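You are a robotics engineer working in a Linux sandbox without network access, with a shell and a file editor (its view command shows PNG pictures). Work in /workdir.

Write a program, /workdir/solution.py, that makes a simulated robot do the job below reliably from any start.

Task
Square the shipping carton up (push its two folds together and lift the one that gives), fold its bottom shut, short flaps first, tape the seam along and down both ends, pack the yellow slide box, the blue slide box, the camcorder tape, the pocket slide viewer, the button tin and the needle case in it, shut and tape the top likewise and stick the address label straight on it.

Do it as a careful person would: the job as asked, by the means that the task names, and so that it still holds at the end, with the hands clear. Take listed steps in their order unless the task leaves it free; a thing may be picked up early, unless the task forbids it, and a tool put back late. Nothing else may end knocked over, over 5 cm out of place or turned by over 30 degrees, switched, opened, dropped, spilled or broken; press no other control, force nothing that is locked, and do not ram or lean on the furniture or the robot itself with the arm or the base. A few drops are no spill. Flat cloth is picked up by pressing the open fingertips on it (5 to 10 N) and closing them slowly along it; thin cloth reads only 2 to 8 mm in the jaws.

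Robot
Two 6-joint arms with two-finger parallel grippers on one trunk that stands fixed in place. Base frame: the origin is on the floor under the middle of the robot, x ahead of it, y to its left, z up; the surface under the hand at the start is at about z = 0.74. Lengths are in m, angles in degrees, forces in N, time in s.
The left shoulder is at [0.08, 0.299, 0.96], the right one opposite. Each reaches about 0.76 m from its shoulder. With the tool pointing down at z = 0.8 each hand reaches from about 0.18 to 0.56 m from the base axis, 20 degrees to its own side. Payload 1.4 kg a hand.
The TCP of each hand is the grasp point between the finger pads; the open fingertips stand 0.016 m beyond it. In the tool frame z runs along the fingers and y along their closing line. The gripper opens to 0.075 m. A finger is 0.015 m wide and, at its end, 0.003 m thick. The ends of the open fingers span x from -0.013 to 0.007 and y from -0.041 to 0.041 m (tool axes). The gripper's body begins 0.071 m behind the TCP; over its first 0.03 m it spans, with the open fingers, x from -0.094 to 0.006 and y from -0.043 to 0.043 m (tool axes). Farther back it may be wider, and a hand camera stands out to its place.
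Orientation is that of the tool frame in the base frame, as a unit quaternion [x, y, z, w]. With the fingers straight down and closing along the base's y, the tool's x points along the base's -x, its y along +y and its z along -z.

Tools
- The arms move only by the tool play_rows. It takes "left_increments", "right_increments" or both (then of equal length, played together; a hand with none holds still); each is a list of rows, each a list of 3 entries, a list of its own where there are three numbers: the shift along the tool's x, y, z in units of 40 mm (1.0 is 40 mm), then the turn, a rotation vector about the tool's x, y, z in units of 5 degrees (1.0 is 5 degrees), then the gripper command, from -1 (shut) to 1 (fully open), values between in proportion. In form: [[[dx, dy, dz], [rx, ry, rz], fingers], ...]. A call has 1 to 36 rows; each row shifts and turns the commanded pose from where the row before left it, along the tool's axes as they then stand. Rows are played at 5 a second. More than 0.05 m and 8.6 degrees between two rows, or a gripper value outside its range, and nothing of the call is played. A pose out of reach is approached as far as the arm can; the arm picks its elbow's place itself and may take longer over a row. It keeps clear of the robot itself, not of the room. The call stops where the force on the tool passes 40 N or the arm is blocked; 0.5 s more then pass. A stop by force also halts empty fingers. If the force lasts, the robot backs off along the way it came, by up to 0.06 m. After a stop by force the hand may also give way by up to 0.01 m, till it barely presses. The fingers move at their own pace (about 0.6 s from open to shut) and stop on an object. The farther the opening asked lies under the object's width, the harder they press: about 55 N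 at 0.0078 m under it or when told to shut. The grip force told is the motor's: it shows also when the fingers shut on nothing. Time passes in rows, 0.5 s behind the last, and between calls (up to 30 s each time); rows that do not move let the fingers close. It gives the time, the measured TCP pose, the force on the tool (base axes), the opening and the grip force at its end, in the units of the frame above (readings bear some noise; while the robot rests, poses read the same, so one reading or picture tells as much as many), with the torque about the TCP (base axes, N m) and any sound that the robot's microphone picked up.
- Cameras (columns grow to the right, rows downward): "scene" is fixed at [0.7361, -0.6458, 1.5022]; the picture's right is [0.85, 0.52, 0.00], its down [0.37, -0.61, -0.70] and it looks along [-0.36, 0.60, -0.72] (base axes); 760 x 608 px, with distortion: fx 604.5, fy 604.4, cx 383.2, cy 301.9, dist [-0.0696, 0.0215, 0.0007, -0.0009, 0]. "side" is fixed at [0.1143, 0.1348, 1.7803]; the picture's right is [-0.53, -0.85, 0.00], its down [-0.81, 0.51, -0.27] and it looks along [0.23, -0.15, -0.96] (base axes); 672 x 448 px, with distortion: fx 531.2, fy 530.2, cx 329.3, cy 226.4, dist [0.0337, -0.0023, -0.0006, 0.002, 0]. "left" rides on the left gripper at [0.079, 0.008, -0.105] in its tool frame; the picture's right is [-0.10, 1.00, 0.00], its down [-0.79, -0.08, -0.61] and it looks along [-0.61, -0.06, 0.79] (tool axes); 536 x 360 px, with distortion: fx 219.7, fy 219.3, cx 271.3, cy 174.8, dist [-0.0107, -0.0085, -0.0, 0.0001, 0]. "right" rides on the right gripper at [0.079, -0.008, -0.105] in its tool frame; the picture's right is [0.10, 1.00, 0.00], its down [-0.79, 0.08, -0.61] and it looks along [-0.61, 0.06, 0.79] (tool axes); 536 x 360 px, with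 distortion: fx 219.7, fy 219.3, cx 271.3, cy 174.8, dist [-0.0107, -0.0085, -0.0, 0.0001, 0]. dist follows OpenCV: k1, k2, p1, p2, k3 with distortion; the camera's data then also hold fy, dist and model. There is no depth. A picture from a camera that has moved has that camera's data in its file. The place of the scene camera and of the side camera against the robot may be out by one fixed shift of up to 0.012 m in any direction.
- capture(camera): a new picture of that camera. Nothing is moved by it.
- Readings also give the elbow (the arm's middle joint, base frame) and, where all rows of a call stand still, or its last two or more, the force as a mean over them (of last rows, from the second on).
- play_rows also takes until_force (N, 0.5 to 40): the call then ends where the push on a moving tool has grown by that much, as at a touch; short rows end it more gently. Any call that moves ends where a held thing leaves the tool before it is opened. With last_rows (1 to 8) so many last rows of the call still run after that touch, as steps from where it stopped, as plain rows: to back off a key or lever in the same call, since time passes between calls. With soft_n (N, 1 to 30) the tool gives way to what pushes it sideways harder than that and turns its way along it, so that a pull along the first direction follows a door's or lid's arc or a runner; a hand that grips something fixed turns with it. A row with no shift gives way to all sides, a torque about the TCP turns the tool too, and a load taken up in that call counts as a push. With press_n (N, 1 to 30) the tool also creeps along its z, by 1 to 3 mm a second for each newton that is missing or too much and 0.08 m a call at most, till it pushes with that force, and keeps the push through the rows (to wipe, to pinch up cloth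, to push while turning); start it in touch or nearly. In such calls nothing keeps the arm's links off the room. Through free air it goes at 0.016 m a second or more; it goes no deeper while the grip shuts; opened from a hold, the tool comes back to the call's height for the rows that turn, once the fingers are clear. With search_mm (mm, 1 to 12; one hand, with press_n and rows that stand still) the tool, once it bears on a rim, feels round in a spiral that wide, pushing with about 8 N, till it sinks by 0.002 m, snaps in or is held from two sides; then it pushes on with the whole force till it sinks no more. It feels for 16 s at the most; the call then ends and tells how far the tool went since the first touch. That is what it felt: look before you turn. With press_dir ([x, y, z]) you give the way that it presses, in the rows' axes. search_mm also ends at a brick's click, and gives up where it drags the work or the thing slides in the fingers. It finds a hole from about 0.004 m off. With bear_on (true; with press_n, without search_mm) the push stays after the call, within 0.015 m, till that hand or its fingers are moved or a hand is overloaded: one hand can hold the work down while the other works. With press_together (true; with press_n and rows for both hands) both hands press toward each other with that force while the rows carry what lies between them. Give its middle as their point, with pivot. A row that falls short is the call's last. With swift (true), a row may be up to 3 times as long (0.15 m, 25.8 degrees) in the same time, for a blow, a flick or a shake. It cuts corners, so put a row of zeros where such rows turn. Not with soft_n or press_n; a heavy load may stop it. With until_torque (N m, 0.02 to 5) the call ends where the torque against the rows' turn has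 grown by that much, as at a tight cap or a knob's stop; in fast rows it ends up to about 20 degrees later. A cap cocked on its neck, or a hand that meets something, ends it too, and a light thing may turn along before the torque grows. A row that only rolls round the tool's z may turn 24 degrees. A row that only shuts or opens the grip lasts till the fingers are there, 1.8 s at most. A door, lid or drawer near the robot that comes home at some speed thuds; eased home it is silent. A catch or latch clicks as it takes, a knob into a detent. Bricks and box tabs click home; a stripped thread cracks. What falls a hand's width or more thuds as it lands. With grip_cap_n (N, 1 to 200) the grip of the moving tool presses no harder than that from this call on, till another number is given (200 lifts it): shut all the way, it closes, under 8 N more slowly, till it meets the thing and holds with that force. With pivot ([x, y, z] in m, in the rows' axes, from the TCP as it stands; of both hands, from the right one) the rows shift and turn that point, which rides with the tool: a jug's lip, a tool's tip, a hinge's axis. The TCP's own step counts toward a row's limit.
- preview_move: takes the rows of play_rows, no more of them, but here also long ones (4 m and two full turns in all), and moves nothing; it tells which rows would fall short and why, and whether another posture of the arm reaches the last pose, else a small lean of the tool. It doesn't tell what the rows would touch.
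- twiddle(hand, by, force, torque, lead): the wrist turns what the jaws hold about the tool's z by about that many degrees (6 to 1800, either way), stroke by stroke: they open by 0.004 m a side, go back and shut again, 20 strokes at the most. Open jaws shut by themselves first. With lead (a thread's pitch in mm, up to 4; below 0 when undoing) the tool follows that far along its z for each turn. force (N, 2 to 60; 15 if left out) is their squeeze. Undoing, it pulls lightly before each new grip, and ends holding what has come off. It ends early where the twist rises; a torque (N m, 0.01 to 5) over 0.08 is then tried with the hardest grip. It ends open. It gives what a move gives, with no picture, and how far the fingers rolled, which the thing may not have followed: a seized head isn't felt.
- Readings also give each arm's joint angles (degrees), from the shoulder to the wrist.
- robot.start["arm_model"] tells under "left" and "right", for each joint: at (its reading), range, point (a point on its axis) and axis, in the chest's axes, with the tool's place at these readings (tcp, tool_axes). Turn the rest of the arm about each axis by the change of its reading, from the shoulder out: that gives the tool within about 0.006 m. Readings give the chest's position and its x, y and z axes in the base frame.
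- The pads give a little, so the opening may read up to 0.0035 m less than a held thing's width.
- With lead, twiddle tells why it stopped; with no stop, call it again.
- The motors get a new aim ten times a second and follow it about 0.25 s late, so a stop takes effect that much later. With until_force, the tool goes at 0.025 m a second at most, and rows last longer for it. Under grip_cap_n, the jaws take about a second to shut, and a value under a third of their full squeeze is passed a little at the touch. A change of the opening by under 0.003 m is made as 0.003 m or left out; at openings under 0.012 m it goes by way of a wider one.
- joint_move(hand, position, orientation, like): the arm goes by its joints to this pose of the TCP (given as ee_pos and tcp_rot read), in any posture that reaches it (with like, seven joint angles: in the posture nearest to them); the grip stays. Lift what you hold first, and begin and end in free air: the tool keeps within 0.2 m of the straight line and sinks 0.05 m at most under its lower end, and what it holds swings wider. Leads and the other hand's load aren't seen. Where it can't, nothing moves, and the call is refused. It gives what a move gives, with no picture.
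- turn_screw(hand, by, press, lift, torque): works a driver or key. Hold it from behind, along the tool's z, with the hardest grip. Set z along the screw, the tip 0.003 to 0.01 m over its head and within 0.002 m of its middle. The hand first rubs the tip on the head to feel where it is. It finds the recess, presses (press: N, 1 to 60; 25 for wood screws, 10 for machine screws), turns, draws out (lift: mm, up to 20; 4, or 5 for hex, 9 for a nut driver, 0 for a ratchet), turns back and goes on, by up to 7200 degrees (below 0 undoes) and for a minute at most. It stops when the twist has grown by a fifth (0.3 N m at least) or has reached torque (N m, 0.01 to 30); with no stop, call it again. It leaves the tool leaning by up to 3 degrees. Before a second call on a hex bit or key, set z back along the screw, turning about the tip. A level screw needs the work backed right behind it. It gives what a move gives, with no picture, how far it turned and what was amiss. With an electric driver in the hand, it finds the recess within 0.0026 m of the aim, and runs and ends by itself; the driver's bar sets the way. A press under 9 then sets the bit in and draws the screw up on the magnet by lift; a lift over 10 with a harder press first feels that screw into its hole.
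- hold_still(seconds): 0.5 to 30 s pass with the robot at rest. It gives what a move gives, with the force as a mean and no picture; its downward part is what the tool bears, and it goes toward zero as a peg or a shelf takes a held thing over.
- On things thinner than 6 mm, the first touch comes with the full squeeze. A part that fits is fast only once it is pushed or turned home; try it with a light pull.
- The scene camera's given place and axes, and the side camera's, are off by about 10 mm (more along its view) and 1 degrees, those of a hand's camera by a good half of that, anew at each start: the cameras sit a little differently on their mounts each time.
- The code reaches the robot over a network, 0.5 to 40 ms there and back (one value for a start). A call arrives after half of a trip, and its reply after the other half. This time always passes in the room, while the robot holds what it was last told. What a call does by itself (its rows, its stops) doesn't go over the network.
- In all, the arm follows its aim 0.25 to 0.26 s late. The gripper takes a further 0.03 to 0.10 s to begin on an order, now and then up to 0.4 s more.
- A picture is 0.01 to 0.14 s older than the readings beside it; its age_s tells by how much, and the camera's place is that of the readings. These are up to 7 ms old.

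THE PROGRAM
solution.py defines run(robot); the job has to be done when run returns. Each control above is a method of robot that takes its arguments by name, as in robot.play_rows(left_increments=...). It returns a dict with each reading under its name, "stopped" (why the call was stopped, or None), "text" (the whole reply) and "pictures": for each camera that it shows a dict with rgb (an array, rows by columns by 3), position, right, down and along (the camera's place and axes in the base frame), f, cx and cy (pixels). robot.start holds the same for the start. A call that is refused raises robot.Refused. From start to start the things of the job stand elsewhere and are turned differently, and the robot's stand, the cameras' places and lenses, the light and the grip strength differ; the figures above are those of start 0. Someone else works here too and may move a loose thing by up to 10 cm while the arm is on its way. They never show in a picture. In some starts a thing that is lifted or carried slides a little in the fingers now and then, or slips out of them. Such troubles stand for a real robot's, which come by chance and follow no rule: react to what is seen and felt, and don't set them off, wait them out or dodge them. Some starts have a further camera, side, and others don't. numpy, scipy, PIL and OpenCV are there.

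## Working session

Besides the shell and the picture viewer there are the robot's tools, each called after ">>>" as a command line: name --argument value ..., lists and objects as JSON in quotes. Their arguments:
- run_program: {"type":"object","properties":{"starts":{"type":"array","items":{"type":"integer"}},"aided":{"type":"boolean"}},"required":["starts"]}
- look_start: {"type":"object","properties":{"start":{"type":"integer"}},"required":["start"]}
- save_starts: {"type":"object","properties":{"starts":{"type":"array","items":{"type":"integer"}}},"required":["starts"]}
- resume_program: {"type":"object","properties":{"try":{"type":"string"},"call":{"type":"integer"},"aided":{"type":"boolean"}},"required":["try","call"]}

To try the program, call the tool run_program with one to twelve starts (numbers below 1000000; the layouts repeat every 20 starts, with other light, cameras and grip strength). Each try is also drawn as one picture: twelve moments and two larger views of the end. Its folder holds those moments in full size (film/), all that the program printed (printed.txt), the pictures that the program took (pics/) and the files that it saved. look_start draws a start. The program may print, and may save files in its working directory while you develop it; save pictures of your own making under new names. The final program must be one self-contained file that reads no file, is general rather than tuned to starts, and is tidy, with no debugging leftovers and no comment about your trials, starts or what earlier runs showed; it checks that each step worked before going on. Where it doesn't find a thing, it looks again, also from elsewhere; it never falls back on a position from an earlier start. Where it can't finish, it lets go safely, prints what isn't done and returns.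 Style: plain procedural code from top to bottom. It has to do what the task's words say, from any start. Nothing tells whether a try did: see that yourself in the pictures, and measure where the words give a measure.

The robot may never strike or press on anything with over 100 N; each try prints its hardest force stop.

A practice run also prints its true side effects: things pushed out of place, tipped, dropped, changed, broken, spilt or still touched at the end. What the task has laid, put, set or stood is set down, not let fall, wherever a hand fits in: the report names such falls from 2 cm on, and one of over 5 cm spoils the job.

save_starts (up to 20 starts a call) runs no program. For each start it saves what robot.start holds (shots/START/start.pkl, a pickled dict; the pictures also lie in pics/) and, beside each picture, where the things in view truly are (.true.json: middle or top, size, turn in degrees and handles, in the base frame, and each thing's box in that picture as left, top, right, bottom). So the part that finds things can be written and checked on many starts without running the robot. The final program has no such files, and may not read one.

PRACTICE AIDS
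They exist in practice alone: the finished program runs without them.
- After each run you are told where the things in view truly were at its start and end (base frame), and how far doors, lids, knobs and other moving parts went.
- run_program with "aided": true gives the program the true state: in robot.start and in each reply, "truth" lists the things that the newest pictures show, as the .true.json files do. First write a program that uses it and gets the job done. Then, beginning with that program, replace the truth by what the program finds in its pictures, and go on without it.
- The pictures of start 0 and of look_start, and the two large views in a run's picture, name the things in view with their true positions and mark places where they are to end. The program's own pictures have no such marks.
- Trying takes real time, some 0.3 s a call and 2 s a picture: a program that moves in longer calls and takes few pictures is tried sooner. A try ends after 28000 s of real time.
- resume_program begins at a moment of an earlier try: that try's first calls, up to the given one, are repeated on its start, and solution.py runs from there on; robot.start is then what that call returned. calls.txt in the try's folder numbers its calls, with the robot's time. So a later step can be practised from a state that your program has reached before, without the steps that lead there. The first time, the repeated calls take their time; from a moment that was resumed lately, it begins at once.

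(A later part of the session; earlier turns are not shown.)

>>> run_program --starts '[2000,2716,2308,2512,2817,2918,3002,3103,3204,3306,3407,3509]' --aided true

```text
start 2000: the program ran to its end; ended at 1264 s after 1092 calls; force stops 0; side effects: none; picture: runs/075_start2000/film.png
truly, at the start (base frame, m): shipping carton middle [0.31, 0.005, 0.751], turned -90.0 degrees; yellow slide box middle [0.485, 0.156, 0.764], turned 136.0 degrees; shipping carton inside top [0.268, 0.005, 0.827], turned -90.0 degrees; blue slide box middle [0.543, 0.26, 0.761], turned -159.0 degrees; camcorder tape middle [0.376, 0.163, 0.758], turned -99.0 degrees; pocket slide viewer middle [0.294, 0.358, 0.766], turned 151.0 degrees; button tin middle [0.283, 0.17, 0.762], turned 133.0 degrees; needle case middle [0.335, 0.275, 0.759], turned 0.0 degrees; address label middle [0.415, -0.495, 0.824], turned -90.0 degrees; shipping carton back wall middle [0.31, -0.145, 0.76], turned to 178.0 degrees (shut 90.0, open 0.0); shipping carton back bottom flap middle [0.224, -0.145, 0.76], turned to 0.0 degrees (shut 90.0, open 0.0); shipping carton left wall middle [0.31, 0.04, 0.757], turned to 2.0 degrees (shut 90.0, open 0.0); shipping carton left top flap middle [0.392, 0.04, 0.757], turned to 0.0 degrees (shut 90.0, open 0.0); shipping carton front bottom flap middle [0.224, 0.005, 0.751], turned to 0.0 degrees (shut 90.0, open 0.0); packing board middle [0.34, -0.1, 0.744], turned -90.0 degrees; shipping carton left bottom flap middle [0.228, 0.04, 0.757], turned to 0.0 degrees (shut 90.0, open 0.0)
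truly, at the end (base frame, m): shipping carton middle [0.507, -0.049, 0.799], turned -55.0 degrees; yellow slide box middle [0.484, -0.067, 0.769], turned 126.0 degrees; shipping carton inside top [0.444, -0.093, 0.757], turned -55.0 degrees; blue slide box middle [0.41, -0.113, 0.781], turned 126.0 degrees; camcorder tape middle [0.458, -0.075, 0.793], turned -54.0 degrees; pocket slide viewer middle [0.521, -0.125, 0.773], turned 37.0 degrees; button tin middle [0.452, -0.165, 0.769], turned 79.0 degrees; needle case middle [0.383, -0.054, 0.781], turned -54.0 degrees; address label middle [0.445, -0.103, 0.849], turned 36.0 degrees; shipping carton back top flap middle [0.415, -0.118, 0.847], turned to 90.3 degrees (shut 90.0, open 0.0); red tape gun middle [0.357, -0.353, 0.778], turned 5.0 degrees; shipping carton back wall middle [0.383, -0.14, 0.799], turned to 91.5 degrees (shut 90.0, open 0.0); shipping carton right top flap middle [0.487, -0.156, 0.843], turned to 90.0 degrees (shut 90.0, open 0.0); shipping carton left top flap middle [0.404, -0.033, 0.843], turned to 90.0 degrees (shut 90.0, open 0.0); shipping carton right wall middle [0.509, -0.187, 0.799], turned to 88.5 degrees (shut 90.0, open 0.0); shipping carton front top flap middle [0.476, -0.071, 0.847], turned to 90.3 degrees (shut 90.0, open 0.0)
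truly, parts that move: shipping carton back wall turns from 90 (shut) to 0 (open) degrees: 178 at the start, 45 to 178 on the way, 91.5 at the end; shipping carton back bottom flap turns from 90 (shut) to 0 (open) degrees: 0 at the start, -5.1 to 90.3 on the way, 90 at the end; shipping carton left wall turns from 90 (shut) to 0 (open) degrees: 2 at the start, 2 to 135 on the way, 88.5 at the end; shipping carton left top flap turns from 90 (shut) to 0 (open) degrees: 0 at the start, 0 to 111.4 on the way, 90 at the end; shipping carton front bottom flap turns from 90 (shut) to 0 (open) degrees: 0 at the start, -3.8 to 90.3 on the way, 90 at the end; shipping carton left bottom flap turns from 90 (shut) to 0 (open) degrees: 0 at the start, 0 to 103.4 on the way, 89.7 at the end; shipping carton back top flap turns from 90 (shut) to 0 (open) degrees: 0 at the start, -4.4 to 90.3 on the way, 90.3 at the end; shipping carton front top flap turns from 90 (shut) to 0 (open) degrees: 0 at the start, -1.7 to 90.3 on the way, 90.3 at the end

start 2716: the program ran to its end; ended at 1148 s after 992 calls; force stops 0; side effects: none; picture: runs/075_start2716/film.png
truly, at the start (base frame, m): shipping carton middle [0.315, 0.114, 0.751], turned -90.0 degrees; yellow slide box middle [0.5, 0.227, 0.764], turned 98.0 degrees; shipping carton inside top [0.273, 0.114, 0.827], turned -90.0 degrees; blue slide box middle [0.513, 0.427, 0.764], turned 10.0 degrees; camcorder tape middle [0.369, 0.3, 0.758], turned 25.0 degrees; pocket slide viewer middle [0.236, 0.3, 0.766], turned -90.0 degrees; button tin middle [0.374, 0.457, 0.762], turned 146.0 degrees; needle case middle [0.278, 0.461, 0.759], turned -156.0 degrees; address label middle [0.416, -0.387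, 0.824], turned -90.0 degrees; shipping carton back bottom flap middle [0.227, -0.035, 0.76], turned to 0.0 degrees (shut 90.0, open 0.0); shipping carton back wall middle [0.314, -0.036, 0.76], turned to 178.0 degrees (shut 90.0, open 0.0); shipping carton front bottom flap middle [0.229, 0.115, 0.751], turned to 0.0 degrees (shut 90.0, open 0.0); packing board middle [0.344, 0.009, 0.744], turned -90.0 degrees; shipping carton left bottom flap middle [0.233, 0.15, 0.757], turned to 0.0 degrees (shut 90.0, open 0.0); shipping carton right bottom flap middle [0.231, -0.07, 0.753], turned to -0.0 degrees (shut 90.0, open 0.0); shipping carton left wall middle [0.315, 0.149, 0.757], turned to 2.0 degrees (shut 90.0, open 0.0)
truly, at the end (base frame, m): shipping carton middle [0.454, 0.049, 0.799], turned -45.0 degrees; yellow slide box middle [0.423, 0.021, 0.769], turned 138.0 degrees; shipping carton inside top [0.399, -0.004, 0.757], turned -45.0 degrees; camcorder tape middle [0.41, 0.015, 0.794], turned -44.0 degrees; pocket slide viewer middle [0.479, -0.023, 0.773], turned -47.0 degrees; button tin middle [0.424, -0.077, 0.769], turned 83.0 degrees; needle case middle [0.37, -0.027, 0.794], turned 135.0 degrees; address label middle [0.39, -0.004, 0.849], turned 45.0 degrees; red tape gun middle [0.358, -0.245, 0.778], turned 4.0 degrees; label feeder middle [0.442, -0.387, 0.786], turned -90.0 degrees; shipping carton left top flap middle [0.348, 0.048, 0.843], turned to 89.9 degrees (shut 90.0, open 0.0); shipping carton left wall middle [0.321, 0.074, 0.799], turned to 89.0 degrees (shut 90.0, open 0.0); shipping carton back top flap middle [0.373, -0.033, 0.847], turned to 90.2 degrees (shut 90.0, open 0.0); shipping carton back wall middle [0.346, -0.06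, 0.799], turned to 91.0 degrees (shut 90.0, open 0.0); shipping carton right top flap middle [0.451, -0.058, 0.843], turned to 89.9 degrees (shut 90.0, open 0.0); shipping carton front top flap middle [0.426, 0.023, 0.847], turned to 90.0 degrees (shut 90.0, open 0.0)
truly, parts that move: shipping carton back bottom flap turns from 90 (shut) to 0 (open) degrees: 0 at the start, -3 to 90.3 on the way, 90 at the end; shipping carton back wall turns from 90 (shut) to 0 (open) degrees: 178 at the start, 45 to 178 on the way, 91 at the end; shipping carton front bottom flap turns from 90 (shut) to 0 (open) degrees: 0 at the start, -5 to 90.3 on the way, 90 at the end; shipping carton left bottom flap turns from 90 (shut) to 0 (open) degrees: 0 at the start, 0 to 98.1 on the way, 89.7 at the end; shipping carton right bottom flap turns from 90 (shut) to 0 (open) degrees: -0 at the start, -0 to 104.1 on the way, 89.7 at the end; shipping carton left wall turns from 90 (shut) to 0 (open) degrees: 2 at the start, 2 to 135 on the way, 89 at the end; shipping carton left top flap turns from 90 (shut) to 0 (open) degrees: 0 at the start, 0 to 108 on the way, 89.9 at the end; shipping carton front top flap turns from 90 (shut) to 0 (open) degrees: 0 at the start, -12.9 to 90 on the way, 90 at the end

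start 2308: the program ran to its end; ended at 1086 s after 926 calls; force stops 1, the hardest at 47 N; side effects: none; picture: runs/075_start2308/film.png
truly, at the start (base frame, m): shipping carton middle [0.314, -0.102, 0.751], turned -91.0 degrees; yellow slide box middle [0.517, 0.117, 0.764], turned -166.0 degrees; shipping carton inside top [0.272, -0.101, 0.827], turned -91.0 degrees; blue slide box middle [0.434, 0.268, 0.761], turned -17.0 degrees; camcorder tape middle [0.327, 0.241, 0.758], turned 96.0 degrees; pocket slide viewer middle [0.238, 0.084, 0.766], turned -91.0 degrees; button tin middle [0.254, 0.169, 0.762], turned 1.0 degrees; needle case middle [0.334, 0.078, 0.759], turned 13.0 degrees; address label middle [0.409, -0.604, 0.824], turned -91.0 degrees; shipping carton back wall middle [0.311, -0.252, 0.76], turned to 178.0 degrees (shut 90.0, open 0.0); shipping carton back top flap middle [0.398, -0.254, 0.76], turned to 0.0 degrees (shut 90.0, open 0.0); packing board middle [0.342, -0.208, 0.744], turned -91.0 degrees; shipping carton front top flap middle [0.4, -0.104, 0.751], turned to 0.0 degrees (shut 90.0, open 0.0); shipping carton right wall middle [0.311, -0.287, 0.753], turned to 2.0 degrees (shut 90.0, open 0.0); shipping carton left wall middle [0.315, -0.067, 0.757], turned to 2.0 degrees (shut 90.0, open 0.0); shipping carton left top flap middle [0.397, -0.069, 0.757], turned to 0.0 degrees (shut 90.0, open 0.0)
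truly, at the end (base frame, m): shipping carton middle [0.509, -0.057, 0.799], turned -57.0 degrees; yellow slide box middle [0.478, -0.08, 0.769], turned 125.0 degrees; shipping carton inside top [0.445, -0.099, 0.757], turned -57.0 degrees; blue slide box middle [0.413, -0.114, 0.77], turned -63.0 degrees; camcorder tape middle [0.457, -0.074, 0.793], turned 125.0 degrees; needle case middle [0.407, -0.1, 0.795], turned -61.0 degrees; address label middle [0.448, -0.105, 0.849], turned 35.0 degrees; shipping carton back top flap middle [0.415, -0.125, 0.847], turned to 90.1 degrees (shut 90.0, open 0.0); shipping carton back wall middle [0.383, -0.146, 0.799], turned to 92.3 degrees (shut 90.0, open 0.0); shipping carton right top flap middle [0.485, -0.164, 0.843], turned to 89.8 degrees (shut 90.0, open 0.0); red tape gun middle [0.348, -0.459, 0.778], turned 4.0 degrees; packing board middle [0.342, -0.208, 0.744], turned -91.0 degrees; shipping carton left top flap middle [0.407, -0.039, 0.843], turned to 89.8 degrees (shut 90.0, open 0.0); shipping carton right wall middle [0.507, -0.195, 0.799], turned to 87.7 degrees (shut 90.0, open 0.0); shipping carton front top flap middle [0.477, -0.078, 0.847], turned to 89.9 degrees (shut 90.0, open 0.0); shipping carton back bottom flap middle [0.415, -0.125, 0.751], turned to 90.0 degrees (shut 90.0, open 0.0)
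truly, parts that move: shipping carton back wall turns from 90 (shut) to 0 (open) degrees: 178 at the start, 71.7 to 178 on the way, 92.3 at the end; shipping carton back top flap turns from 90 (shut) to 0 (open) degrees: 0 at the start, -5.3 to 90.3 on the way, 90.1 at the end; shipping carton front top flap turns from 90 (shut) to 0 (open) degrees: 0 at the start, -18 to 89.9 on the way, 89.9 at the end; shipping carton right wall turns from 90 (shut) to 0 (open) degrees: 2 at the start, 2 to 135 on the way, 87.7 at the end; shipping carton left wall turns from 90 (shut) to 0 (open) degrees: 2 at the start, 2 to 135 on the way, 87.7 at the end; shipping carton left top flap turns from 90 (shut) to 0 (open) degrees: 0 at the start, -1.5 to 115.5 on the way, 89.8 at the end; shipping carton back bottom flap turns from 90 (shut) to 0 (open) degrees: 0 at the start, -4.9 to 90 on the way, 90 at the end; shipping carton right bottom flap turns from 90 (shut) to 0 (open) degrees: -0 at the start, -0 to 102.9 on the way, 89.7 at the end

start 2512: the program ran to its end; ended at 1141 s after 981 calls; force stops 0; side effects: none; picture: runs/075_start2512/film.png
truly, at the start (base frame, m): shipping carton middle [0.309, 0.173, 0.751], turned -91.0 degrees; yellow slide box middle [0.477, 0.408, 0.764], turned -57.0 degrees; shipping carton inside top [0.267, 0.174, 0.827], turned -91.0 degrees; blue slide box middle [0.51, 0.519, 0.764], turned -72.0 degrees; camcorder tape middle [0.368, 0.332, 0.758], turned -74.0 degrees; pocket slide viewer middle [0.231, 0.359, 0.766], turned -91.0 degrees; button tin middle [0.252, 0.509, 0.762], turned -47.0 degrees; needle case middle [0.337, 0.512, 0.759], turned 117.0 degrees; address label middle [0.408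, -0.328, 0.824], turned -91.0 degrees; shipping carton back wall middle [0.307, 0.024, 0.76], turned to 178.0 degrees (shut 90.0, open 0.0); shipping carton back bottom flap middle [0.221, 0.025, 0.76], turned to 0.0 degrees (shut 90.0, open 0.0); shipping carton right wall middle [0.306, -0.012, 0.753], turned to 2.0 degrees (shut 90.0, open 0.0); shipping carton right bottom flap middle [0.224, -0.011, 0.753], turned to -0.0 degrees (shut 90.0, open 0.0); packing board middle [0.337, 0.068, 0.744], turned -91.0 degrees; shipping carton back top flap middle [0.393, 0.023, 0.76], turned to 0.0 degrees (shut 90.0, open 0.0); shipping carton right top flap middle [0.389, -0.013, 0.753], turned to -0.0 degrees (shut 90.0, open 0.0)
truly, at the end (base frame, m): shipping carton middle [0.4, 0.113, 0.799], turned -58.0 degrees; shipping carton inside top [0.335, 0.072, 0.757], turned -58.0 degrees; blue slide box middle [0.305, 0.053, 0.769], turned 121.0 degrees; camcorder tape middle [0.352, 0.084, 0.793], turned 121.0 degrees; pocket slide viewer middle [0.408, 0.032, 0.773], turned -146.0 degrees; button tin middle [0.341, -0.002, 0.769], turned -122.0 degrees; needle case middle [0.308, 0.053, 0.794], turned -57.0 degrees; address label middle [0.337, 0.069, 0.849], turned 32.0 degrees; shipping carton left top flap middle [0.299, 0.133, 0.843], turned to 89.8 degrees (shut 90.0, open 0.0); shipping carton left wall middle [0.277, 0.164, 0.799], turned to 87.6 degrees (shut 90.0, open 0.0); shipping carton front top flap middle [0.368, 0.093, 0.847], turned to 90.0 degrees (shut 90.0, open 0.0); red tape gun middle [0.346, -0.19, 0.778], turned 4.0 degrees; label feeder middle [0.434, -0.328, 0.786], turned -91.0 degrees; shipping carton back top flap middle [0.306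, 0.047, 0.847], turned to 90.1 degrees (shut 90.0, open 0.0); shipping carton left bottom flap middle [0.299, 0.133, 0.754], turned to 89.7 degrees (shut 90.0, open 0.0); shipping carton back wall middle [0.273, 0.027, 0.799], turned to 92.4 degrees (shut 90.0, open 0.0)
truly, parts that move: shipping carton back wall turns from 90 (shut) to 0 (open) degrees: 178 at the start, 89.5 to 178 on the way, 92.4 at the end; shipping carton back bottom flap turns from 90 (shut) to 0 (open) degrees: 0 at the start, -2.5 to 90.3 on the way, 90 at the end; shipping carton right wall turns from 90 (shut) to 0 (open) degrees: 2 at the start, 2 to 135 on the way, 87.6 at the end; shipping carton right bottom flap turns from 90 (shut) to 0 (open) degrees: -0 at the start, -0 to 96.9 on the way, 89.8 at the end; shipping carton back top flap turns from 90 (shut) to 0 (open) degrees: 0 at the start, -4.9 to 90.3 on the way, 90.1 at the end; shipping carton right top flap turns from 90 (shut) to 0 (open) degrees: -0 at the start, -0.2 to 104.7 on the way, 89.8 at the end; shipping carton left bottom flap turns from 90 (shut) to 0 (open) degrees: 0 at the start, 0 to 97 on the way, 89.7 at the end; shipping carton left wall turns from 90 (shut) to 0 (open) degrees: 2 at the start, 2 to 135 on the way, 87.6 at the end

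start 2817: the program ran to its end; ended at 1120 s after 968 calls; force stops 0; side effects: none; picture: runs/075_start2817/film.png
truly, at the start (base frame, m): shipping carton middle [0.306, 0.115, 0.751], turned -89.0 degrees; yellow slide box middle [0.535, 0.292, 0.761], turned -143.0 degrees; shipping carton inside top [0.264, 0.115, 0.827], turned -89.0 degrees; blue slide box middle [0.487, 0.435, 0.764], turned -13.0 degrees; camcorder tape middle [0.346, 0.318, 0.758], turned 168.0 degrees; pocket slide viewer middle [0.243, 0.293, 0.766], turned -3.0 degrees; button tin middle [0.272, 0.405, 0.762], turned 160.0 degrees; needle case middle [0.308, 0.487, 0.754], turned 1.0 degrees; address label middle [0.417, -0.383, 0.824], turned -89.0 degrees; shipping carton back bottom flap middle [0.221, -0.036, 0.76], turned to 0.0 degrees (shut 90.0, open 0.0); shipping carton back wall middle [0.308, -0.035, 0.76], turned to 178.0 degrees (shut 90.0, open 0.0); shipping carton front bottom flap middle [0.219, 0.114, 0.751], turned to 0.0 degrees (shut 90.0, open 0.0); packing board middle [0.337, 0.011, 0.744], turned -89.0 degrees; shipping carton left bottom flap middle [0.223, 0.149, 0.757], turned to 0.0 degrees (shut 90.0, open 0.0); shipping carton left wall middle [0.305, 0.15, 0.757], turned to 2.0 degrees (shut 90.0, open 0.0); shipping carton right bottom flap middle [0.226, -0.071, 0.753], turned to -0.0 degrees (shut 90.0, open 0.0)
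truly, at the end (base frame, m): shipping carton middle [0.437, 0.047, 0.799], turned -62.0 degrees; yellow slide box middle [0.4, 0.023, 0.769], turned 120.0 degrees; shipping carton inside top [0.369, 0.011, 0.757], turned -62.0 degrees; blue slide box middle [0.339, -0.014, 0.769], turned -61.0 degrees; camcorder tape middle [0.385, 0.017, 0.793], turned 117.0 degrees; pocket slide viewer middle [0.44, -0.034, 0.773], turned 31.0 degrees; button tin middle [0.375, -0.071, 0.769], turned 36.0 degrees; needle case middle [0.333, -0.009, 0.794], turned -61.0 degrees; address label middle [0.376, 0.004, 0.849], turned 29.0 degrees; shipping carton left top flap middle [0.338, 0.074, 0.843], turned to 90.0 degrees (shut 90.0, open 0.0); red tape gun middle [0.355, -0.243, 0.778], turned 5.0 degrees; shipping carton left wall middle [0.318, 0.107, 0.799], turned to 87.4 degrees (shut 90.0, open 0.0); label feeder middle [0.443, -0.383, 0.786], turned -89.0 degrees; shipping carton right top flap middle [0.404, -0.058, 0.843], turned to 90.0 degrees (shut 90.0, open 0.0); shipping carton front top flap middle [0.403, 0.029, 0.847], turned to 90.2 degrees (shut 90.0, open 0.0); shipping carton back top flap middle [0.338, -0.013, 0.847], turned to 90.3 degrees (shut 90.0, open 0.0)
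truly, parts that move: shipping carton back bottom flap turns from 90 (shut) to 0 (open) degrees: 0 at the start, -4.7 to 90.3 on the way, 90 at the end; shipping carton back wall turns from 90 (shut) to 0 (open) degrees: 178 at the start, 45 to 178 on the way, 92.6 at the end; shipping carton front bottom flap turns from 90 (shut) to 0 (open) degrees: 0 at the start, -4.2 to 90.3 on the way, 90.1 at the end; shipping carton left bottom flap turns from 90 (shut) to 0 (open) degrees: 0 at the start, 0 to 117.1 on the way, 89.7 at the end; shipping carton left wall turns from 90 (shut) to 0 (open) degrees: 2 at the start, 2 to 135 on the way, 87.4 at the end; shipping carton right bottom flap turns from 90 (shut) to 0 (open) degrees: -0 at the start, -0 to 99.2 on the way, 89.7 at the end; shipping carton left top flap turns from 90 (shut) to 0 (open) degrees: 0 at the start, 0 to 113.4 on the way, 90 at the end; shipping carton front top flap turns from 90 (shut) to 0 (open) degrees: 0 at the start, -1.7 to 90.3 on the way, 90.2 at the end

start 2918: the program ran to its end; ended at 1100 s after 961 calls; force stops 0; side effects: none; picture: runs/075_start2918/film.png
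truly, at the start (base frame, m): shipping carton middle [0.315, 0.006, 0.751], turned -90.0 degrees; yellow slide box middle [0.522, 0.188, 0.764], turned 88.0 degrees; shipping carton inside top [0.272, 0.006, 0.827], turned -90.0 degrees; blue slide box middle [0.515, 0.29, 0.764], turned 116.0 degrees; camcorder tape middle [0.375, 0.341, 0.758], turned -97.0 degrees; pocket slide viewer middle [0.234, 0.191, 0.766], turned -90.0 degrees; button tin middle [0.233, 0.279, 0.762], turned -90.0 degrees; needle case middle [0.275, 0.373, 0.757], turned 94.0 degrees; address label middle [0.422, -0.493, 0.824], turned -90.0 degrees; shipping carton front bottom flap middle [0.228, 0.006, 0.751], turned to 0.0 degrees (shut 90.0, open 0.0); shipping carton left bottom flap middle [0.232, 0.041, 0.757], turned to 0.0 degrees (shut 90.0, open 0.0); shipping carton back bottom flap middle [0.229, -0.144, 0.76], turned to 0.0 degrees (shut 90.0, open 0.0); shipping carton back wall middle [0.315, -0.144, 0.76], turned to 178.0 degrees (shut 90.0, open 0.0); shipping carton left wall middle [0.314, 0.041, 0.757], turned to 2.0 degrees (shut 90.0, open 0.0); packing board middle [0.345, -0.099, 0.744], turned -90.0 degrees; shipping carton right bottom flap middle [0.233, -0.179, 0.753], turned to -0.0 degrees (shut 90.0, open 0.0)
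truly, at the end (base frame, m): shipping carton middle [0.501, -0.069, 0.799], turned -58.0 degrees; yellow slide box middle [0.474, -0.087, 0.769], turned 122.0 degrees; shipping carton inside top [0.436, -0.11, 0.757], turned -58.0 degrees; blue slide box middle [0.406, -0.125, 0.769], turned 119.0 degrees; camcorder tape middle [0.452, -0.09, 0.793], turned 118.0 degrees; pocket slide viewer middle [0.51, -0.146, 0.773], turned -148.0 degrees; button tin middle [0.447, -0.183, 0.769], turned -38.0 degrees; needle case middle [0.41, -0.132, 0.794], turned -60.0 degrees; address label middle [0.428, -0.11, 0.849], turned 33.0 degrees; shipping carton back top flap middle [0.404, -0.131, 0.847], turned to 90.2 degrees (shut 90.0, open 0.0); red tape gun middle [0.355, -0.352, 0.778], turned 5.0 degrees; shipping carton back wall middle [0.371, -0.151, 0.799], turned to 90.3 degrees (shut 90.0, open 0.0); shipping carton right top flap middle [0.475, -0.173, 0.843], turned to 89.9 degrees (shut 90.0, open 0.0); shipping carton right wall middle [0.495, -0.205, 0.799], turned to 89.7 degrees (shut 90.0, open 0.0); shipping carton left top flap middle [0.398, -0.047, 0.843], turned to 89.9 degrees (shut 90.0, open 0.0); shipping carton front top flap middle [0.469, -0.089, 0.847], turned to 89.8 degrees (shut 90.0, open 0.0)
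truly, parts that move: shipping carton front bottom flap turns from 90 (shut) to 0 (open) degrees: 0 at the start, -5 to 90.3 on the way, 90 at the end; shipping carton left bottom flap turns from 90 (shut) to 0 (open) degrees: 0 at the start, 0 to 113.5 on the way, 89.7 at the end; shipping carton back bottom flap turns from 90 (shut) to 0 (open) degrees: 0 at the start, -4.6 to 90 on the way, 90 at the end; shipping carton back wall turns from 90 (shut) to 0 (open) degrees: 178 at the start, 45 to 178 on the way, 90.3 at the end; shipping carton left wall turns from 90 (shut) to 0 (open) degrees: 2 at the start, 2 to 135 on the way, 89.7 at the end; shipping carton right bottom flap turns from 90 (shut) to 0 (open) degrees: -0 at the start, -0 to 104.4 on the way, 89.7 at the end; shipping carton right wall turns from 90 (shut) to 0 (open) degrees: 2 at the start, 2 to 135 on the way, 89.7 at the end; shipping carton right top flap turns from 90 (shut) to 0 (open) degrees: -0 at the start, -0.9 to 102.3 on the way, 89.9 at the end

start 3002: the program ran to its end; ended at 1130 s after 991 calls; force stops 0; side effects: none; picture: runs/075_start3002/film.png
truly, at the start (base frame, m): shipping carton middle [0.31, 0.105, 0.751], turned -90.0 degrees; yellow slide box middle [0.478, 0.163, 0.764], turned -1.0 degrees; shipping carton inside top [0.268, 0.105, 0.827], turned -90.0 degrees; blue slide box middle [0.504, 0.316, 0.764], turned -44.0 degrees; camcorder tape middle [0.379, 0.292, 0.758], turned -166.0 degrees; pocket slide viewer middle [0.23, 0.29, 0.766], turned -90.0 degrees; button tin middle [0.23, 0.378, 0.762], turned -90.0 degrees; needle case middle [0.336, 0.426, 0.759], turned -154.0 degrees; address label middle [0.415,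 -0.395, 0.824], turned -90.0 degrees; shipping carton back wall middle [0.31, -0.045, 0.76], turned to 178.0 degrees (shut 90.0, open 0.0); shipping carton back bottom flap middle [0.224, -0.045, 0.76], turned to 0.0 degrees (shut 90.0, open 0.0); packing board middle [0.34, 0.0, 0.744], turned -90.0 degrees; shipping carton front bottom flap middle [0.224, 0.105, 0.751], turned to 0.0 degrees (shut 90.0, open 0.0); shipping carton right wall middle [0.31, -0.08, 0.753], turned to 2.0 degrees (shut 90.0, open 0.0); shipping carton right bottom flap middle [0.228, -0.08, 0.753], turned to -0.0 degrees (shut 90.0, open 0.0); shipping carton left wall middle [0.31, 0.14, 0.757], turned to 2.0 degrees (shut 90.0, open 0.0)
truly, at the end (base frame, m): shipping carton middle [0.458, 0.041, 0.799], turned -46.0 degrees; yellow slide box middle [0.427, 0.012, 0.769], turned -45.0 degrees; shipping carton inside top [0.402, -0.012, 0.757], turned -46.0 degrees; blue slide box middle [0.374, -0.034, 0.769], turned -47.0 degrees; camcorder tape middle [0.417, 0.002, 0.793], turned 133.0 degrees; pocket slide viewer middle [0.48, -0.035, 0.773], turned -45.0 degrees; button tin middle [0.42, -0.09, 0.769], turned 114.0 degrees; needle case middle [0.373, -0.035, 0.794], turned 133.0 degrees; address label middle [0.406, -0.014, 0.849], turned 43.0 degrees; red tape gun middle [0.348, -0.255, 0.778], turned 4.0 degrees; label feeder middle [0.441, -0.395, 0.786], turned -90.0 degrees; shipping carton left top flap middle [0.352, 0.041, 0.843], turned to 89.8 degrees (shut 90.0, open 0.0); shipping carton back top flap middle [0.376, -0.041, 0.847], turned to 90.1 degrees (shut 90.0, open 0.0); shipping carton left wall middle [0.326, 0.068, 0.799], turned to 89.1 degrees (shut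 90.0, open 0.0); shipping carton back wall middle [0.348, -0.067, 0.799], turned to 90.9 degrees (shut 90.0, open 0.0); shipping carton right top flap middle [0.454, -0.067, 0.843], turned to 89.8 degrees (shut 90.0, open 0.0)
truly, parts that move: shipping carton back wall turns from 90 (shut) to 0 (open) degrees: 178 at the start, 45 to 178 on the way, 90.9 at the end; shipping carton back bottom flap turns from 90 (shut) to 0 (open) degrees: 0 at the start, -10.5 to 90 on the way, 90 at the end; shipping carton front bottom flap turns from 90 (shut) to 0 (open) degrees: 0 at the start, -4.4 to 90.3 on the way, 90 at the end; shipping carton right wall turns from 90 (shut) to 0 (open) degrees: 2 at the start, 2 to 135 on the way, 89.1 at the end; shipping carton right bottom flap turns from 90 (shut) to 0 (open) degrees: -0 at the start, -0 to 98.4 on the way, 89.7 at the end; shipping carton left wall turns from 90 (shut) to 0 (open) degrees: 2 at the start, 2 to 135 on the way, 89.1 at the end; shipping carton left bottom flap turns from 90 (shut) to 0 (open) degrees: 0 at the start, 0 to 106.4 on the way, 89.7 at the end; shipping carton left top flap turns from 90 (shut) to 0 (open) degrees: 0 at the start, 0 to 117.1 on the way, 89.8 at the end

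start 3103: the program ran to its end; ended at 1170 s after 982 calls; force stops 0; side effects: none; picture: runs/075_start3103/film.png
truly, at the start (base frame, m): shipping carton middle [0.309, 0.099, 0.751], turned -89.0 degrees; yellow slide box middle [0.529, 0.388, 0.761], turned -80.0 degrees; shipping carton inside top [0.267, 0.099, 0.827], turned -89.0 degrees; blue slide box middle [0.446, 0.261, 0.764], turned -26.0 degrees; camcorder tape middle [0.331, 0.285, 0.758], turned 1.0 degrees; pocket slide viewer middle [0.245, 0.268, 0.766], turned 86.0 degrees; button tin middle [0.224, 0.371, 0.762], turned -89.0 degrees; needle case middle [0.319, 0.432, 0.759], turned 115.0 degrees; address label middle [0.423, -0.399, 0.824], turned -89.0 degrees; shipping carton back wall middle [0.312, -0.051, 0.76], turned to 178.0 degrees (shut 90.0, open 0.0); shipping carton back bottom flap middle [0.225, -0.052, 0.76], turned to 0.0 degrees (shut 90.0, open 0.0); shipping carton front bottom flap middle [0.223, 0.098, 0.751], turned to 0.0 degrees (shut 90.0, open 0.0); packing board middle [0.341, -0.005, 0.744], turned -89.0 degrees; shipping carton left wall middle [0.308, 0.134, 0.757], turned to 2.0 degrees (shut 90.0, open 0.0); shipping carton left bottom flap middle [0.226, 0.133, 0.757], turned to 0.0 degrees (shut 90.0, open 0.0); shipping carton right wall middle [0.312, -0.086, 0.753], turned to 2.0 degrees (shut 90.0, open 0.0)
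truly, at the end (base frame, m): shipping carton middle [0.47, 0.024, 0.799], turned -67.0 degrees; yellow slide box middle [0.434, 0.008, 0.769], turned 115.0 degrees; shipping carton inside top [0.399, -0.006, 0.757], turned -67.0 degrees; blue slide box middle [0.368, -0.016, 0.769], turned -69.0 degrees; pocket slide viewer middle [0.464, -0.055, 0.773], turned -71.0 degrees; button tin middle [0.391, -0.087, 0.769], turned 86.0 degrees; address label middle [0.398, -0.007, 0.849], turned 23.0 degrees; red tape gun middle [0.357, -0.258, 0.778], turned 5.0 degrees; shipping carton left top flap middle [0.373, 0.06, 0.843], turned to 89.8 degrees (shut 90.0, open 0.0); shipping carton left wall middle [0.357, 0.094, 0.799], turned to 87.7 degrees (shut 90.0, open 0.0); label feeder middle [0.451, -0.398, 0.786], turned -88.0 degrees; shipping carton right top flap middle [0.427, -0.077, 0.843], turned to 89.8 degrees (shut 90.0, open 0.0); shipping carton back top flap middle [0.365, -0.026, 0.847], turned to 90.1 degrees (shut 90.0, open 0.0); shipping carton right wall middle [0.443, -0.112, 0.799], turned to 87.7 degrees (shut 90.0, open 0.0); shipping carton back wall middle [0.33, -0.041, 0.799], turned to 92.3 degrees (shut 90.0, open 0.0); shipping carton front top flap middle [0.434, 0.009, 0.847], turned to 89.8 degrees (shut 90.0, open 0.0)
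truly, parts that move: shipping carton back wall turns from 90 (shut) to 0 (open) degrees: 178 at the start, 45 to 178 on the way, 92.3 at the end; shipping carton back bottom flap turns from 90 (shut) to 0 (open) degrees: 0 at the start, -6 to 90 on the way, 90 at the end; shipping carton front bottom flap turns from 90 (shut) to 0 (open) degrees: 0 at the start, -4.7 to 90.3 on the way, 89.9 at the end; shipping carton left wall turns from 90 (shut) to 0 (open) degrees: 2 at the start, 2 to 135 on the way, 87.7 at the end; shipping carton left bottom flap turns from 90 (shut) to 0 (open) degrees: 0 at the start, 0 to 114.3 on the way, 89.7 at the end; shipping carton right wall turns from 90 (shut) to 0 (open) degrees: 2 at the start, 2 to 135 on the way, 87.7 at the end; shipping carton left top flap turns from 90 (shut) to 0 (open) degrees: 0 at the start, 0 to 117.1 on the way, 89.8 at the end; shipping carton front top flap turns from 90 (shut) to 0 (open) degrees: 0 at the start, -1.7 to 89.8 on the way, 89.8 at the end

start 3204: the program ran to its end; ended at 1180 s after 1037 calls; force stops 0; side effects: none; picture: runs/075_start3204/film.png
truly, at the start (base frame, m): shipping carton middle [0.31, 0.155, 0.751], turned -90.0 degrees; yellow slide box middle [0.486, 0.177, 0.764], turned -36.0 degrees; shipping carton inside top [0.268, 0.155, 0.827], turned -90.0 degrees; blue slide box middle [0.474, 0.506, 0.764], turned -25.0 degrees; camcorder tape middle [0.343, 0.413, 0.758], turned 58.0 degrees; pocket slide viewer middle [0.23, 0.34, 0.766], turned -90.0 degrees; button tin middle [0.254, 0.453, 0.762], turned 85.0 degrees; needle case middle [0.29, 0.526, 0.754], turned 1.0 degrees; address label middle [0.415, -0.345, 0.824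], turned -90.0 degrees; shipping carton back bottom flap middle [0.224, 0.005, 0.76], turned to 0.0 degrees (shut 90.0, open 0.0); shipping carton back wall middle [0.31, 0.005, 0.76], turned to 178.0 degrees (shut 90.0, open 0.0); shipping carton right bottom flap middle [0.228, -0.03, 0.753], turned to -0.0 degrees (shut 90.0, open 0.0); shipping carton right wall middle [0.31, -0.03, 0.753], turned to 2.0 degrees (shut 90.0, open 0.0); packing board middle [0.34, 0.05, 0.744], turned -90.0 degrees; shipping carton back top flap middle [0.396, 0.005, 0.76], turned to 0.0 degrees (shut 90.0, open 0.0); shipping carton front bottom flap middle [0.224, 0.155, 0.751], turned to 0.0 degrees (shut 90.0, open 0.0)
truly, at the end (base frame, m): shipping carton middle [0.4, 0.076, 0.799], turned -61.0 degrees; yellow slide box middle [0.366, 0.056, 0.769], turned -61.0 degrees; shipping carton inside top [0.333, 0.039, 0.757], turned -61.0 degrees; pocket slide viewer middle [0.402, -0.001, 0.773], turned 119.0 degrees; button tin middle [0.337, -0.036, 0.769], turned 27.0 degrees; needle case middle [0.305, 0.021, 0.794], turned -62.0 degrees; address label middle [0.333, 0.034, 0.849], turned 29.0 degrees; shipping carton left top flap middle [0.297, 0.103, 0.843], turned to 89.9 degrees (shut 90.0, open 0.0); shipping carton left wall middle [0.278, 0.136, 0.799], turned to 90.0 degrees (shut 90.0, open 0.0); shipping carton front top flap middle [0.366, 0.058, 0.847], turned to 90.1 degrees (shut 90.0, open 0.0); shipping carton back top flap middle [0.299, 0.02, 0.847], turned to 90.2 degrees (shut 90.0, open 0.0); red tape gun middle [0.358, -0.204, 0.778], turned 4.0 degrees; label feeder middle [0.441, -0.345, 0.786], turned -90.0 degrees; shipping carton left bottom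 flap middle [0.297, 0.103, 0.754], turned to 89.7 degrees (shut 90.0, open 0.0); shipping carton back wall middle [0.266, 0.001, 0.799], turned to 90.0 degrees (shut 90.0, open 0.0); shipping carton right top flap middle [0.369, -0.025, 0.843], turned to 89.9 degrees (shut 90.0, open 0.0)
truly, parts that move: shipping carton back bottom flap turns from 90 (shut) to 0 (open) degrees: 0 at the start, -7.5 to 90 on the way, 90 at the end; shipping carton back wall turns from 90 (shut) to 0 (open) degrees: 178 at the start, 45 to 178 on the way, 90 at the end; shipping carton right bottom flap turns from 90 (shut) to 0 (open) degrees: -0 at the start, -0 to 106.4 on the way, 89.7 at the end; shipping carton right wall turns from 90 (shut) to 0 (open) degrees: 2 at the start, 2 to 135 on the way, 90 at the end; shipping carton back top flap turns from 90 (shut) to 0 (open) degrees: 0 at the start, -4.3 to 90.3 on the way, 90.2 at the end; shipping carton front bottom flap turns from 90 (shut) to 0 (open) degrees: 0 at the start, -4.2 to 90.3 on the way, 90 at the end; shipping carton left wall turns from 90 (shut) to 0 (open) degrees: 2 at the start, 2 to 135 on the way, 90 at the end; shipping carton left bottom flap turns from 90 (shut) to 0 (open) degrees: 0 at the start, 0 to 116.5 on the way, 89.7 at the end

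start 3306: the program ran to its end; ended at 1237 s after 1050 calls; force stops 0; side effects: none; picture: runs/075_start3306/film.png
truly, at the start (base frame, m): shipping carton middle [0.308, 0.103, 0.751], turned -90.0 degrees; yellow slide box middle [0.425, 0.264, 0.764], turned 59.0 degrees; shipping carton inside top [0.266, 0.103, 0.827], turned -90.0 degrees; blue slide box middle [0.525, 0.421, 0.762], turned 90.0 degrees; camcorder tape middle [0.333, 0.289, 0.758], turned 0.0 degrees; pocket slide viewer middle [0.228, 0.288, 0.766], turned -90.0 degrees; button tin middle [0.228, 0.376, 0.762], turned -90.0 degrees; needle case middle [0.33, 0.405, 0.759], turned -23.0 degrees; address label middle [0.414, -0.396, 0.824], turned -90.0 degrees; shipping carton back wall middle [0.308, -0.046, 0.76], turned to 178.0 degrees (shut 90.0, open 0.0); shipping carton back bottom flap middle [0.222, -0.047, 0.76], turned to 0.0 degrees (shut 90.0, open 0.0); packing board middle [0.338, -0.001, 0.744], turned -90.0 degrees; shipping carton front bottom flap middle [0.222, 0.103, 0.751], turned to 0.0 degrees (shut 90.0, open 0.0); shipping carton right wall middle [0.308, -0.082, 0.753], turned to 2.0 degrees (shut 90.0, open 0.0); shipping carton right bottom flap middle [0.226, -0.082, 0.753], turned to -0.0 degrees (shut 90.0, open 0.0); shipping carton left wall middle [0.308, 0.139, 0.757], turned to 2.0 degrees (shut 90.0, open 0.0)
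truly, at the end (base frame, m): shipping carton middle [0.464, 0.038, 0.799], turned -48.0 degrees; yellow slide box middle [0.434, 0.008, 0.769], turned -47.0 degrees; shipping carton inside top [0.407, -0.013, 0.757], turned -48.0 degrees; blue slide box middle [0.385, -0.052, 0.77], turned -41.0 degrees; camcorder tape middle [0.422, 0.003, 0.793], turned -50.0 degrees; pocket slide viewer middle [0.487, -0.039, 0.773], turned -136.0 degrees; button tin middle [0.437, -0.097, 0.769], turned 116.0 degrees; needle case middle [0.381, -0.037, 0.794], turned -48.0 degrees; address label middle [0.404, -0.014, 0.849], turned 42.0 degrees; red tape gun middle [0.353, -0.254, 0.778], turned 5.0 degrees; label feeder middle [0.441, -0.397, 0.786], turned -90.0 degrees; shipping carton left top flap middle [0.36, 0.04, 0.843], turned to 89.7 degrees (shut 90.0, open 0.0); shipping carton back top flap middle [0.382, -0.042, 0.847], turned to 89.8 degrees (shut 90.0, open 0.0); shipping carton left wall middle [0.334, 0.068, 0.799], turned to 88.2 degrees (shut 90.0, open 0.0); shipping carton back wall middle [0.353, -0.068, 0.799], turned to 91.8 degrees (shut 90.0, open 0.0); shipping carton right top flap middle [0.458, -0.07, 0.843], turned to 89.7 degrees (shut 90.0, open 0.0)
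truly, parts that move: shipping carton back wall turns from 90 (shut) to 0 (open) degrees: 178 at the start, 45 to 178 on the way, 91.8 at the end; shipping carton back bottom flap turns from 90 (shut) to 0 (open) degrees: 0 at the start, -3.9 to 90.3 on the way, 90 at the end; shipping carton front bottom flap turns from 90 (shut) to 0 (open) degrees: 0 at the start, -5.1 to 90.3 on the way, 90 at the end; shipping carton right wall turns from 90 (shut) to 0 (open) degrees: 2 at the start, 2 to 135 on the way, 88.2 at the end; shipping carton right bottom flap turns from 90 (shut) to 0 (open) degrees: -0 at the start, -0 to 104.8 on the way, 89.7 at the end; shipping carton left wall turns from 90 (shut) to 0 (open) degrees: 2 at the start, 2 to 135 on the way, 88.2 at the end; shipping carton left bottom flap turns from 90 (shut) to 0 (open) degrees: 0 at the start, 0 to 99.5 on the way, 89.7 at the end; shipping carton left top flap turns from 90 (shut) to 0 (open) degrees: 0 at the start, -5.6 to 111.3 on the way, 89.7 at the end

start 3407: the program ran to its end; ended at 1189 s after 998 calls; force stops 0; side effects: none; picture: runs/075_start3407/film.png
truly, at the start (base frame, m): shipping carton middle [0.311, 0.124, 0.751], turned -89.0 degrees; yellow slide box middle [0.489, 0.277, 0.764], turned 142.0 degrees; shipping carton inside top [0.269, 0.124, 0.827], turned -89.0 degrees; blue slide box middle [0.529, 0.453, 0.762], turned -1.0 degrees; camcorder tape middle [0.371, 0.315, 0.758], turned -50.0 degrees; pocket slide viewer middle [0.263, 0.388, 0.766], turned 94.0 degrees; button tin middle [0.249, 0.476, 0.762], turned 178.0 degrees; needle case middle [0.335, 0.474, 0.759], turned -92.0 degrees; address label middle [0.421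, -0.374, 0.824], turned -89.0 degrees; shipping carton back wall middle [0.313, -0.026, 0.76], turned to 178.0 degrees (shut 90.0, open 0.0); shipping carton back bottom flap middle [0.226, -0.026, 0.76], turned to 0.0 degrees (shut 90.0, open 0.0); shipping carton front bottom flap middle [0.225, 0.123, 0.751], turned to 0.0 degrees (shut 90.0, open 0.0); packing board middle [0.342, 0.02, 0.744], turned -89.0 degrees; shipping carton left bottom flap middle [0.228, 0.159, 0.757], turned to 0.0 degrees (shut 90.0, open 0.0); shipping carton left wall middle [0.311, 0.159, 0.757], turned to 2.0 degrees (shut 90.0, open 0.0); shipping carton right bottom flap middle [0.231, -0.062, 0.753], turned to -0.0 degrees (shut 90.0, open 0.0)
truly, at the end (base frame, m): shipping carton middle [0.438, 0.066, 0.799], turned -57.0 degrees; yellow slide box middle [0.404, 0.042, 0.769], turned 123.0 degrees; shipping carton inside top [0.374, 0.024, 0.757], turned -57.0 degrees; blue slide box middle [0.401, 0.036, 0.8], turned -54.0 degrees; button tin middle [0.384, -0.045, 0.769], turned 42.0 degrees; needle case middle [0.34, 0.008, 0.782], turned 124.0 degrees; address label middle [0.374, 0.025, 0.849], turned 33.0 degrees; shipping carton left top flap middle [0.334, 0.086, 0.843], turned to 89.8 degrees (shut 90.0, open 0.0); red tape gun middle [0.358, -0.237, 0.778], turned 5.0 degrees; shipping carton left wall middle [0.313, 0.118, 0.799], turned to 90.0 degrees (shut 90.0, open 0.0); label feeder middle [0.448, -0.374, 0.786], turned -89.0 degrees; shipping carton front top flap middle [0.406, 0.045, 0.847], turned to 89.9 degrees (shut 90.0, open 0.0); shipping carton back top flap middle [0.341, 0.004, 0.847], turned to 90.1 degrees (shut 90.0, open 0.0); shipping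 carton right top flap middle [0.414, -0.037, 0.843], turned to 89.8 degrees (shut 90.0, open 0.0); shipping carton left bottom flap middle [0.334, 0.086, 0.754], turned to 89.7 degrees (shut 90.0, open 0.0); shipping carton right wall middle [0.435, -0.069, 0.799], turned to 90.0 degrees (shut 90.0, open 0.0)
truly, parts that move: shipping carton back wall turns from 90 (shut) to 0 (open) degrees: 178 at the start, 87.2 to 178 on the way, 90 at the end; shipping carton back bottom flap turns from 90 (shut) to 0 (open) degrees: 0 at the start, -10 to 90 on the way, 90 at the end; shipping carton front bottom flap turns from 90 (shut) to 0 (open) degrees: 0 at the start, -5.5 to 90.3 on the way, 90 at the end; shipping carton left bottom flap turns from 90 (shut) to 0 (open) degrees: 0 at the start, 0 to 119.6 on the way, 89.7 at the end; shipping carton left wall turns from 90 (shut) to 0 (open) degrees: 2 at the start, 2 to 135 on the way, 90 at the end; shipping carton right bottom flap turns from 90 (shut) to 0 (open) degrees: -0 at the start, -0 to 106.5 on the way, 89.7 at the end; shipping carton left top flap turns from 90 (shut) to 0 (open) degrees: 0 at the start, 0 to 103.4 on the way, 89.8 at the end; shipping carton front top flap turns from 90 (shut) to 0 (open) degrees: 0 at the start, -7.3 to 89.9 on the way, 89.9 at the end

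start 3509: the program ran to its end; ended at 1262 s after 1109 calls; force stops 0; side effects: none; picture: runs/075_start3509/film.png
truly, at the start (base frame, m): shipping carton middle [0.31, 0.06, 0.751], turned -91.0 degrees; yellow slide box middle [0.472, 0.221, 0.764], turned -101.0 degrees; shipping carton inside top [0.268, 0.06, 0.827], turned -91.0 degrees; blue slide box middle [0.51, 0.383, 0.764], turned -109.0 degrees; camcorder tape middle [0.323, 0.24, 0.758], turned 172.0 degrees; pocket slide viewer middle [0.232, 0.246, 0.766], turned -91.0 degrees; button tin middle [0.234, 0.334, 0.762], turned -91.0 degrees; needle case middle [0.332, 0.409, 0.759], turned -121.0 degrees; address label middle [0.408, -0.441, 0.824], turned -91.0 degrees; shipping carton back bottom flap middle [0.222, -0.089, 0.76], turned to 0.0 degrees (shut 90.0, open 0.0); shipping carton back wall middle [0.308, -0.09, 0.76], turned to 178.0 degrees (shut 90.0, open 0.0); shipping carton front bottom flap middle [0.224, 0.061, 0.751], turned to 0.0 degrees (shut 90.0, open 0.0); packing board middle [0.339, -0.045, 0.744], turned -91.0 degrees; shipping carton left bottom flap middle [0.228, 0.096, 0.757], turned to 0.0 degrees (shut 90.0, open 0.0); shipping carton left wall middle [0.31, 0.095, 0.757], turned to 2.0 degrees (shut 90.0, open 0.0); shipping carton right bottom flap middle [0.225, -0.124, 0.753], turned to -0.0 degrees (shut 90.0, open 0.0)
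truly, at the end (base frame, m): shipping carton middle [0.471, -0.007, 0.799], turned -47.0 degrees; yellow slide box middle [0.441, -0.034, 0.769], turned 133.0 degrees; shipping carton inside top [0.414, -0.059, 0.757], turned -47.0 degrees; camcorder tape middle [0.427, -0.044, 0.793], turned 133.0 degrees; pocket slide viewer middle [0.491, -0.084, 0.773], turned -49.0 degrees; button tin middle [0.433, -0.136, 0.769], turned 120.0 degrees; needle case middle [0.386, -0.081, 0.794], turned 132.0 degrees; address label middle [0.402, -0.059, 0.849], turned 44.0 degrees; red tape gun middle [0.344, -0.3, 0.778], turned 4.0 degrees; shipping carton back top flap middle [0.387, -0.086, 0.847], turned to 90.2 degrees (shut 90.0, open 0.0); shipping carton back wall middle [0.359, -0.112, 0.799], turned to 90.8 degrees (shut 90.0, open 0.0); label feeder middle [0.434, -0.442, 0.786], turned -91.0 degrees; shipping carton right top flap middle [0.464, -0.114, 0.843], turned to 89.9 degrees (shut 90.0, open 0.0); shipping carton left top flap middle [0.365, -0.005, 0.843], turned to 89.9 degrees (shut 90.0, open 0.0); shipping carton left wall middle [0.339, 0.023, 0.799], turned to 89.2 degrees (shut 90.0, open 0.0); shipping carton right wall middle [0.49, -0.142, 0.799], turned to 89.2 degrees (shut 90.0, open 0.0)
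truly, parts that move: shipping carton back bottom flap turns from 90 (shut) to 0 (open) degrees: 0 at the start, -5.7 to 90 on the way, 90 at the end; shipping carton back wall turns from 90 (shut) to 0 (open) degrees: 178 at the start, 45 to 178 on the way, 90.8 at the end; shipping carton front bottom flap turns from 90 (shut) to 0 (open) degrees: 0 at the start, -4.7 to 90.3 on the way, 90 at the end; shipping carton left bottom flap turns from 90 (shut) to 0 (open) degrees: 0 at the start, 0 to 119 on the way, 89.7 at the end; shipping carton left wall turns from 90 (shut) to 0 (open) degrees: 2 at the start, 2 to 135 on the way, 89.2 at the end; shipping carton right bottom flap turns from 90 (shut) to 0 (open) degrees: -0 at the start, -0 to 111.2 on the way, 89.7 at the end; shipping carton right wall turns from 90 (shut) to 0 (open) degrees: 2 at the start, 2 to 135 on the way, 89.2 at the end; shipping carton left top flap turns from 90 (shut) to 0 (open) degrees: 0 at the start, 0 to 115.1 on the way, 89.9 at the end
```

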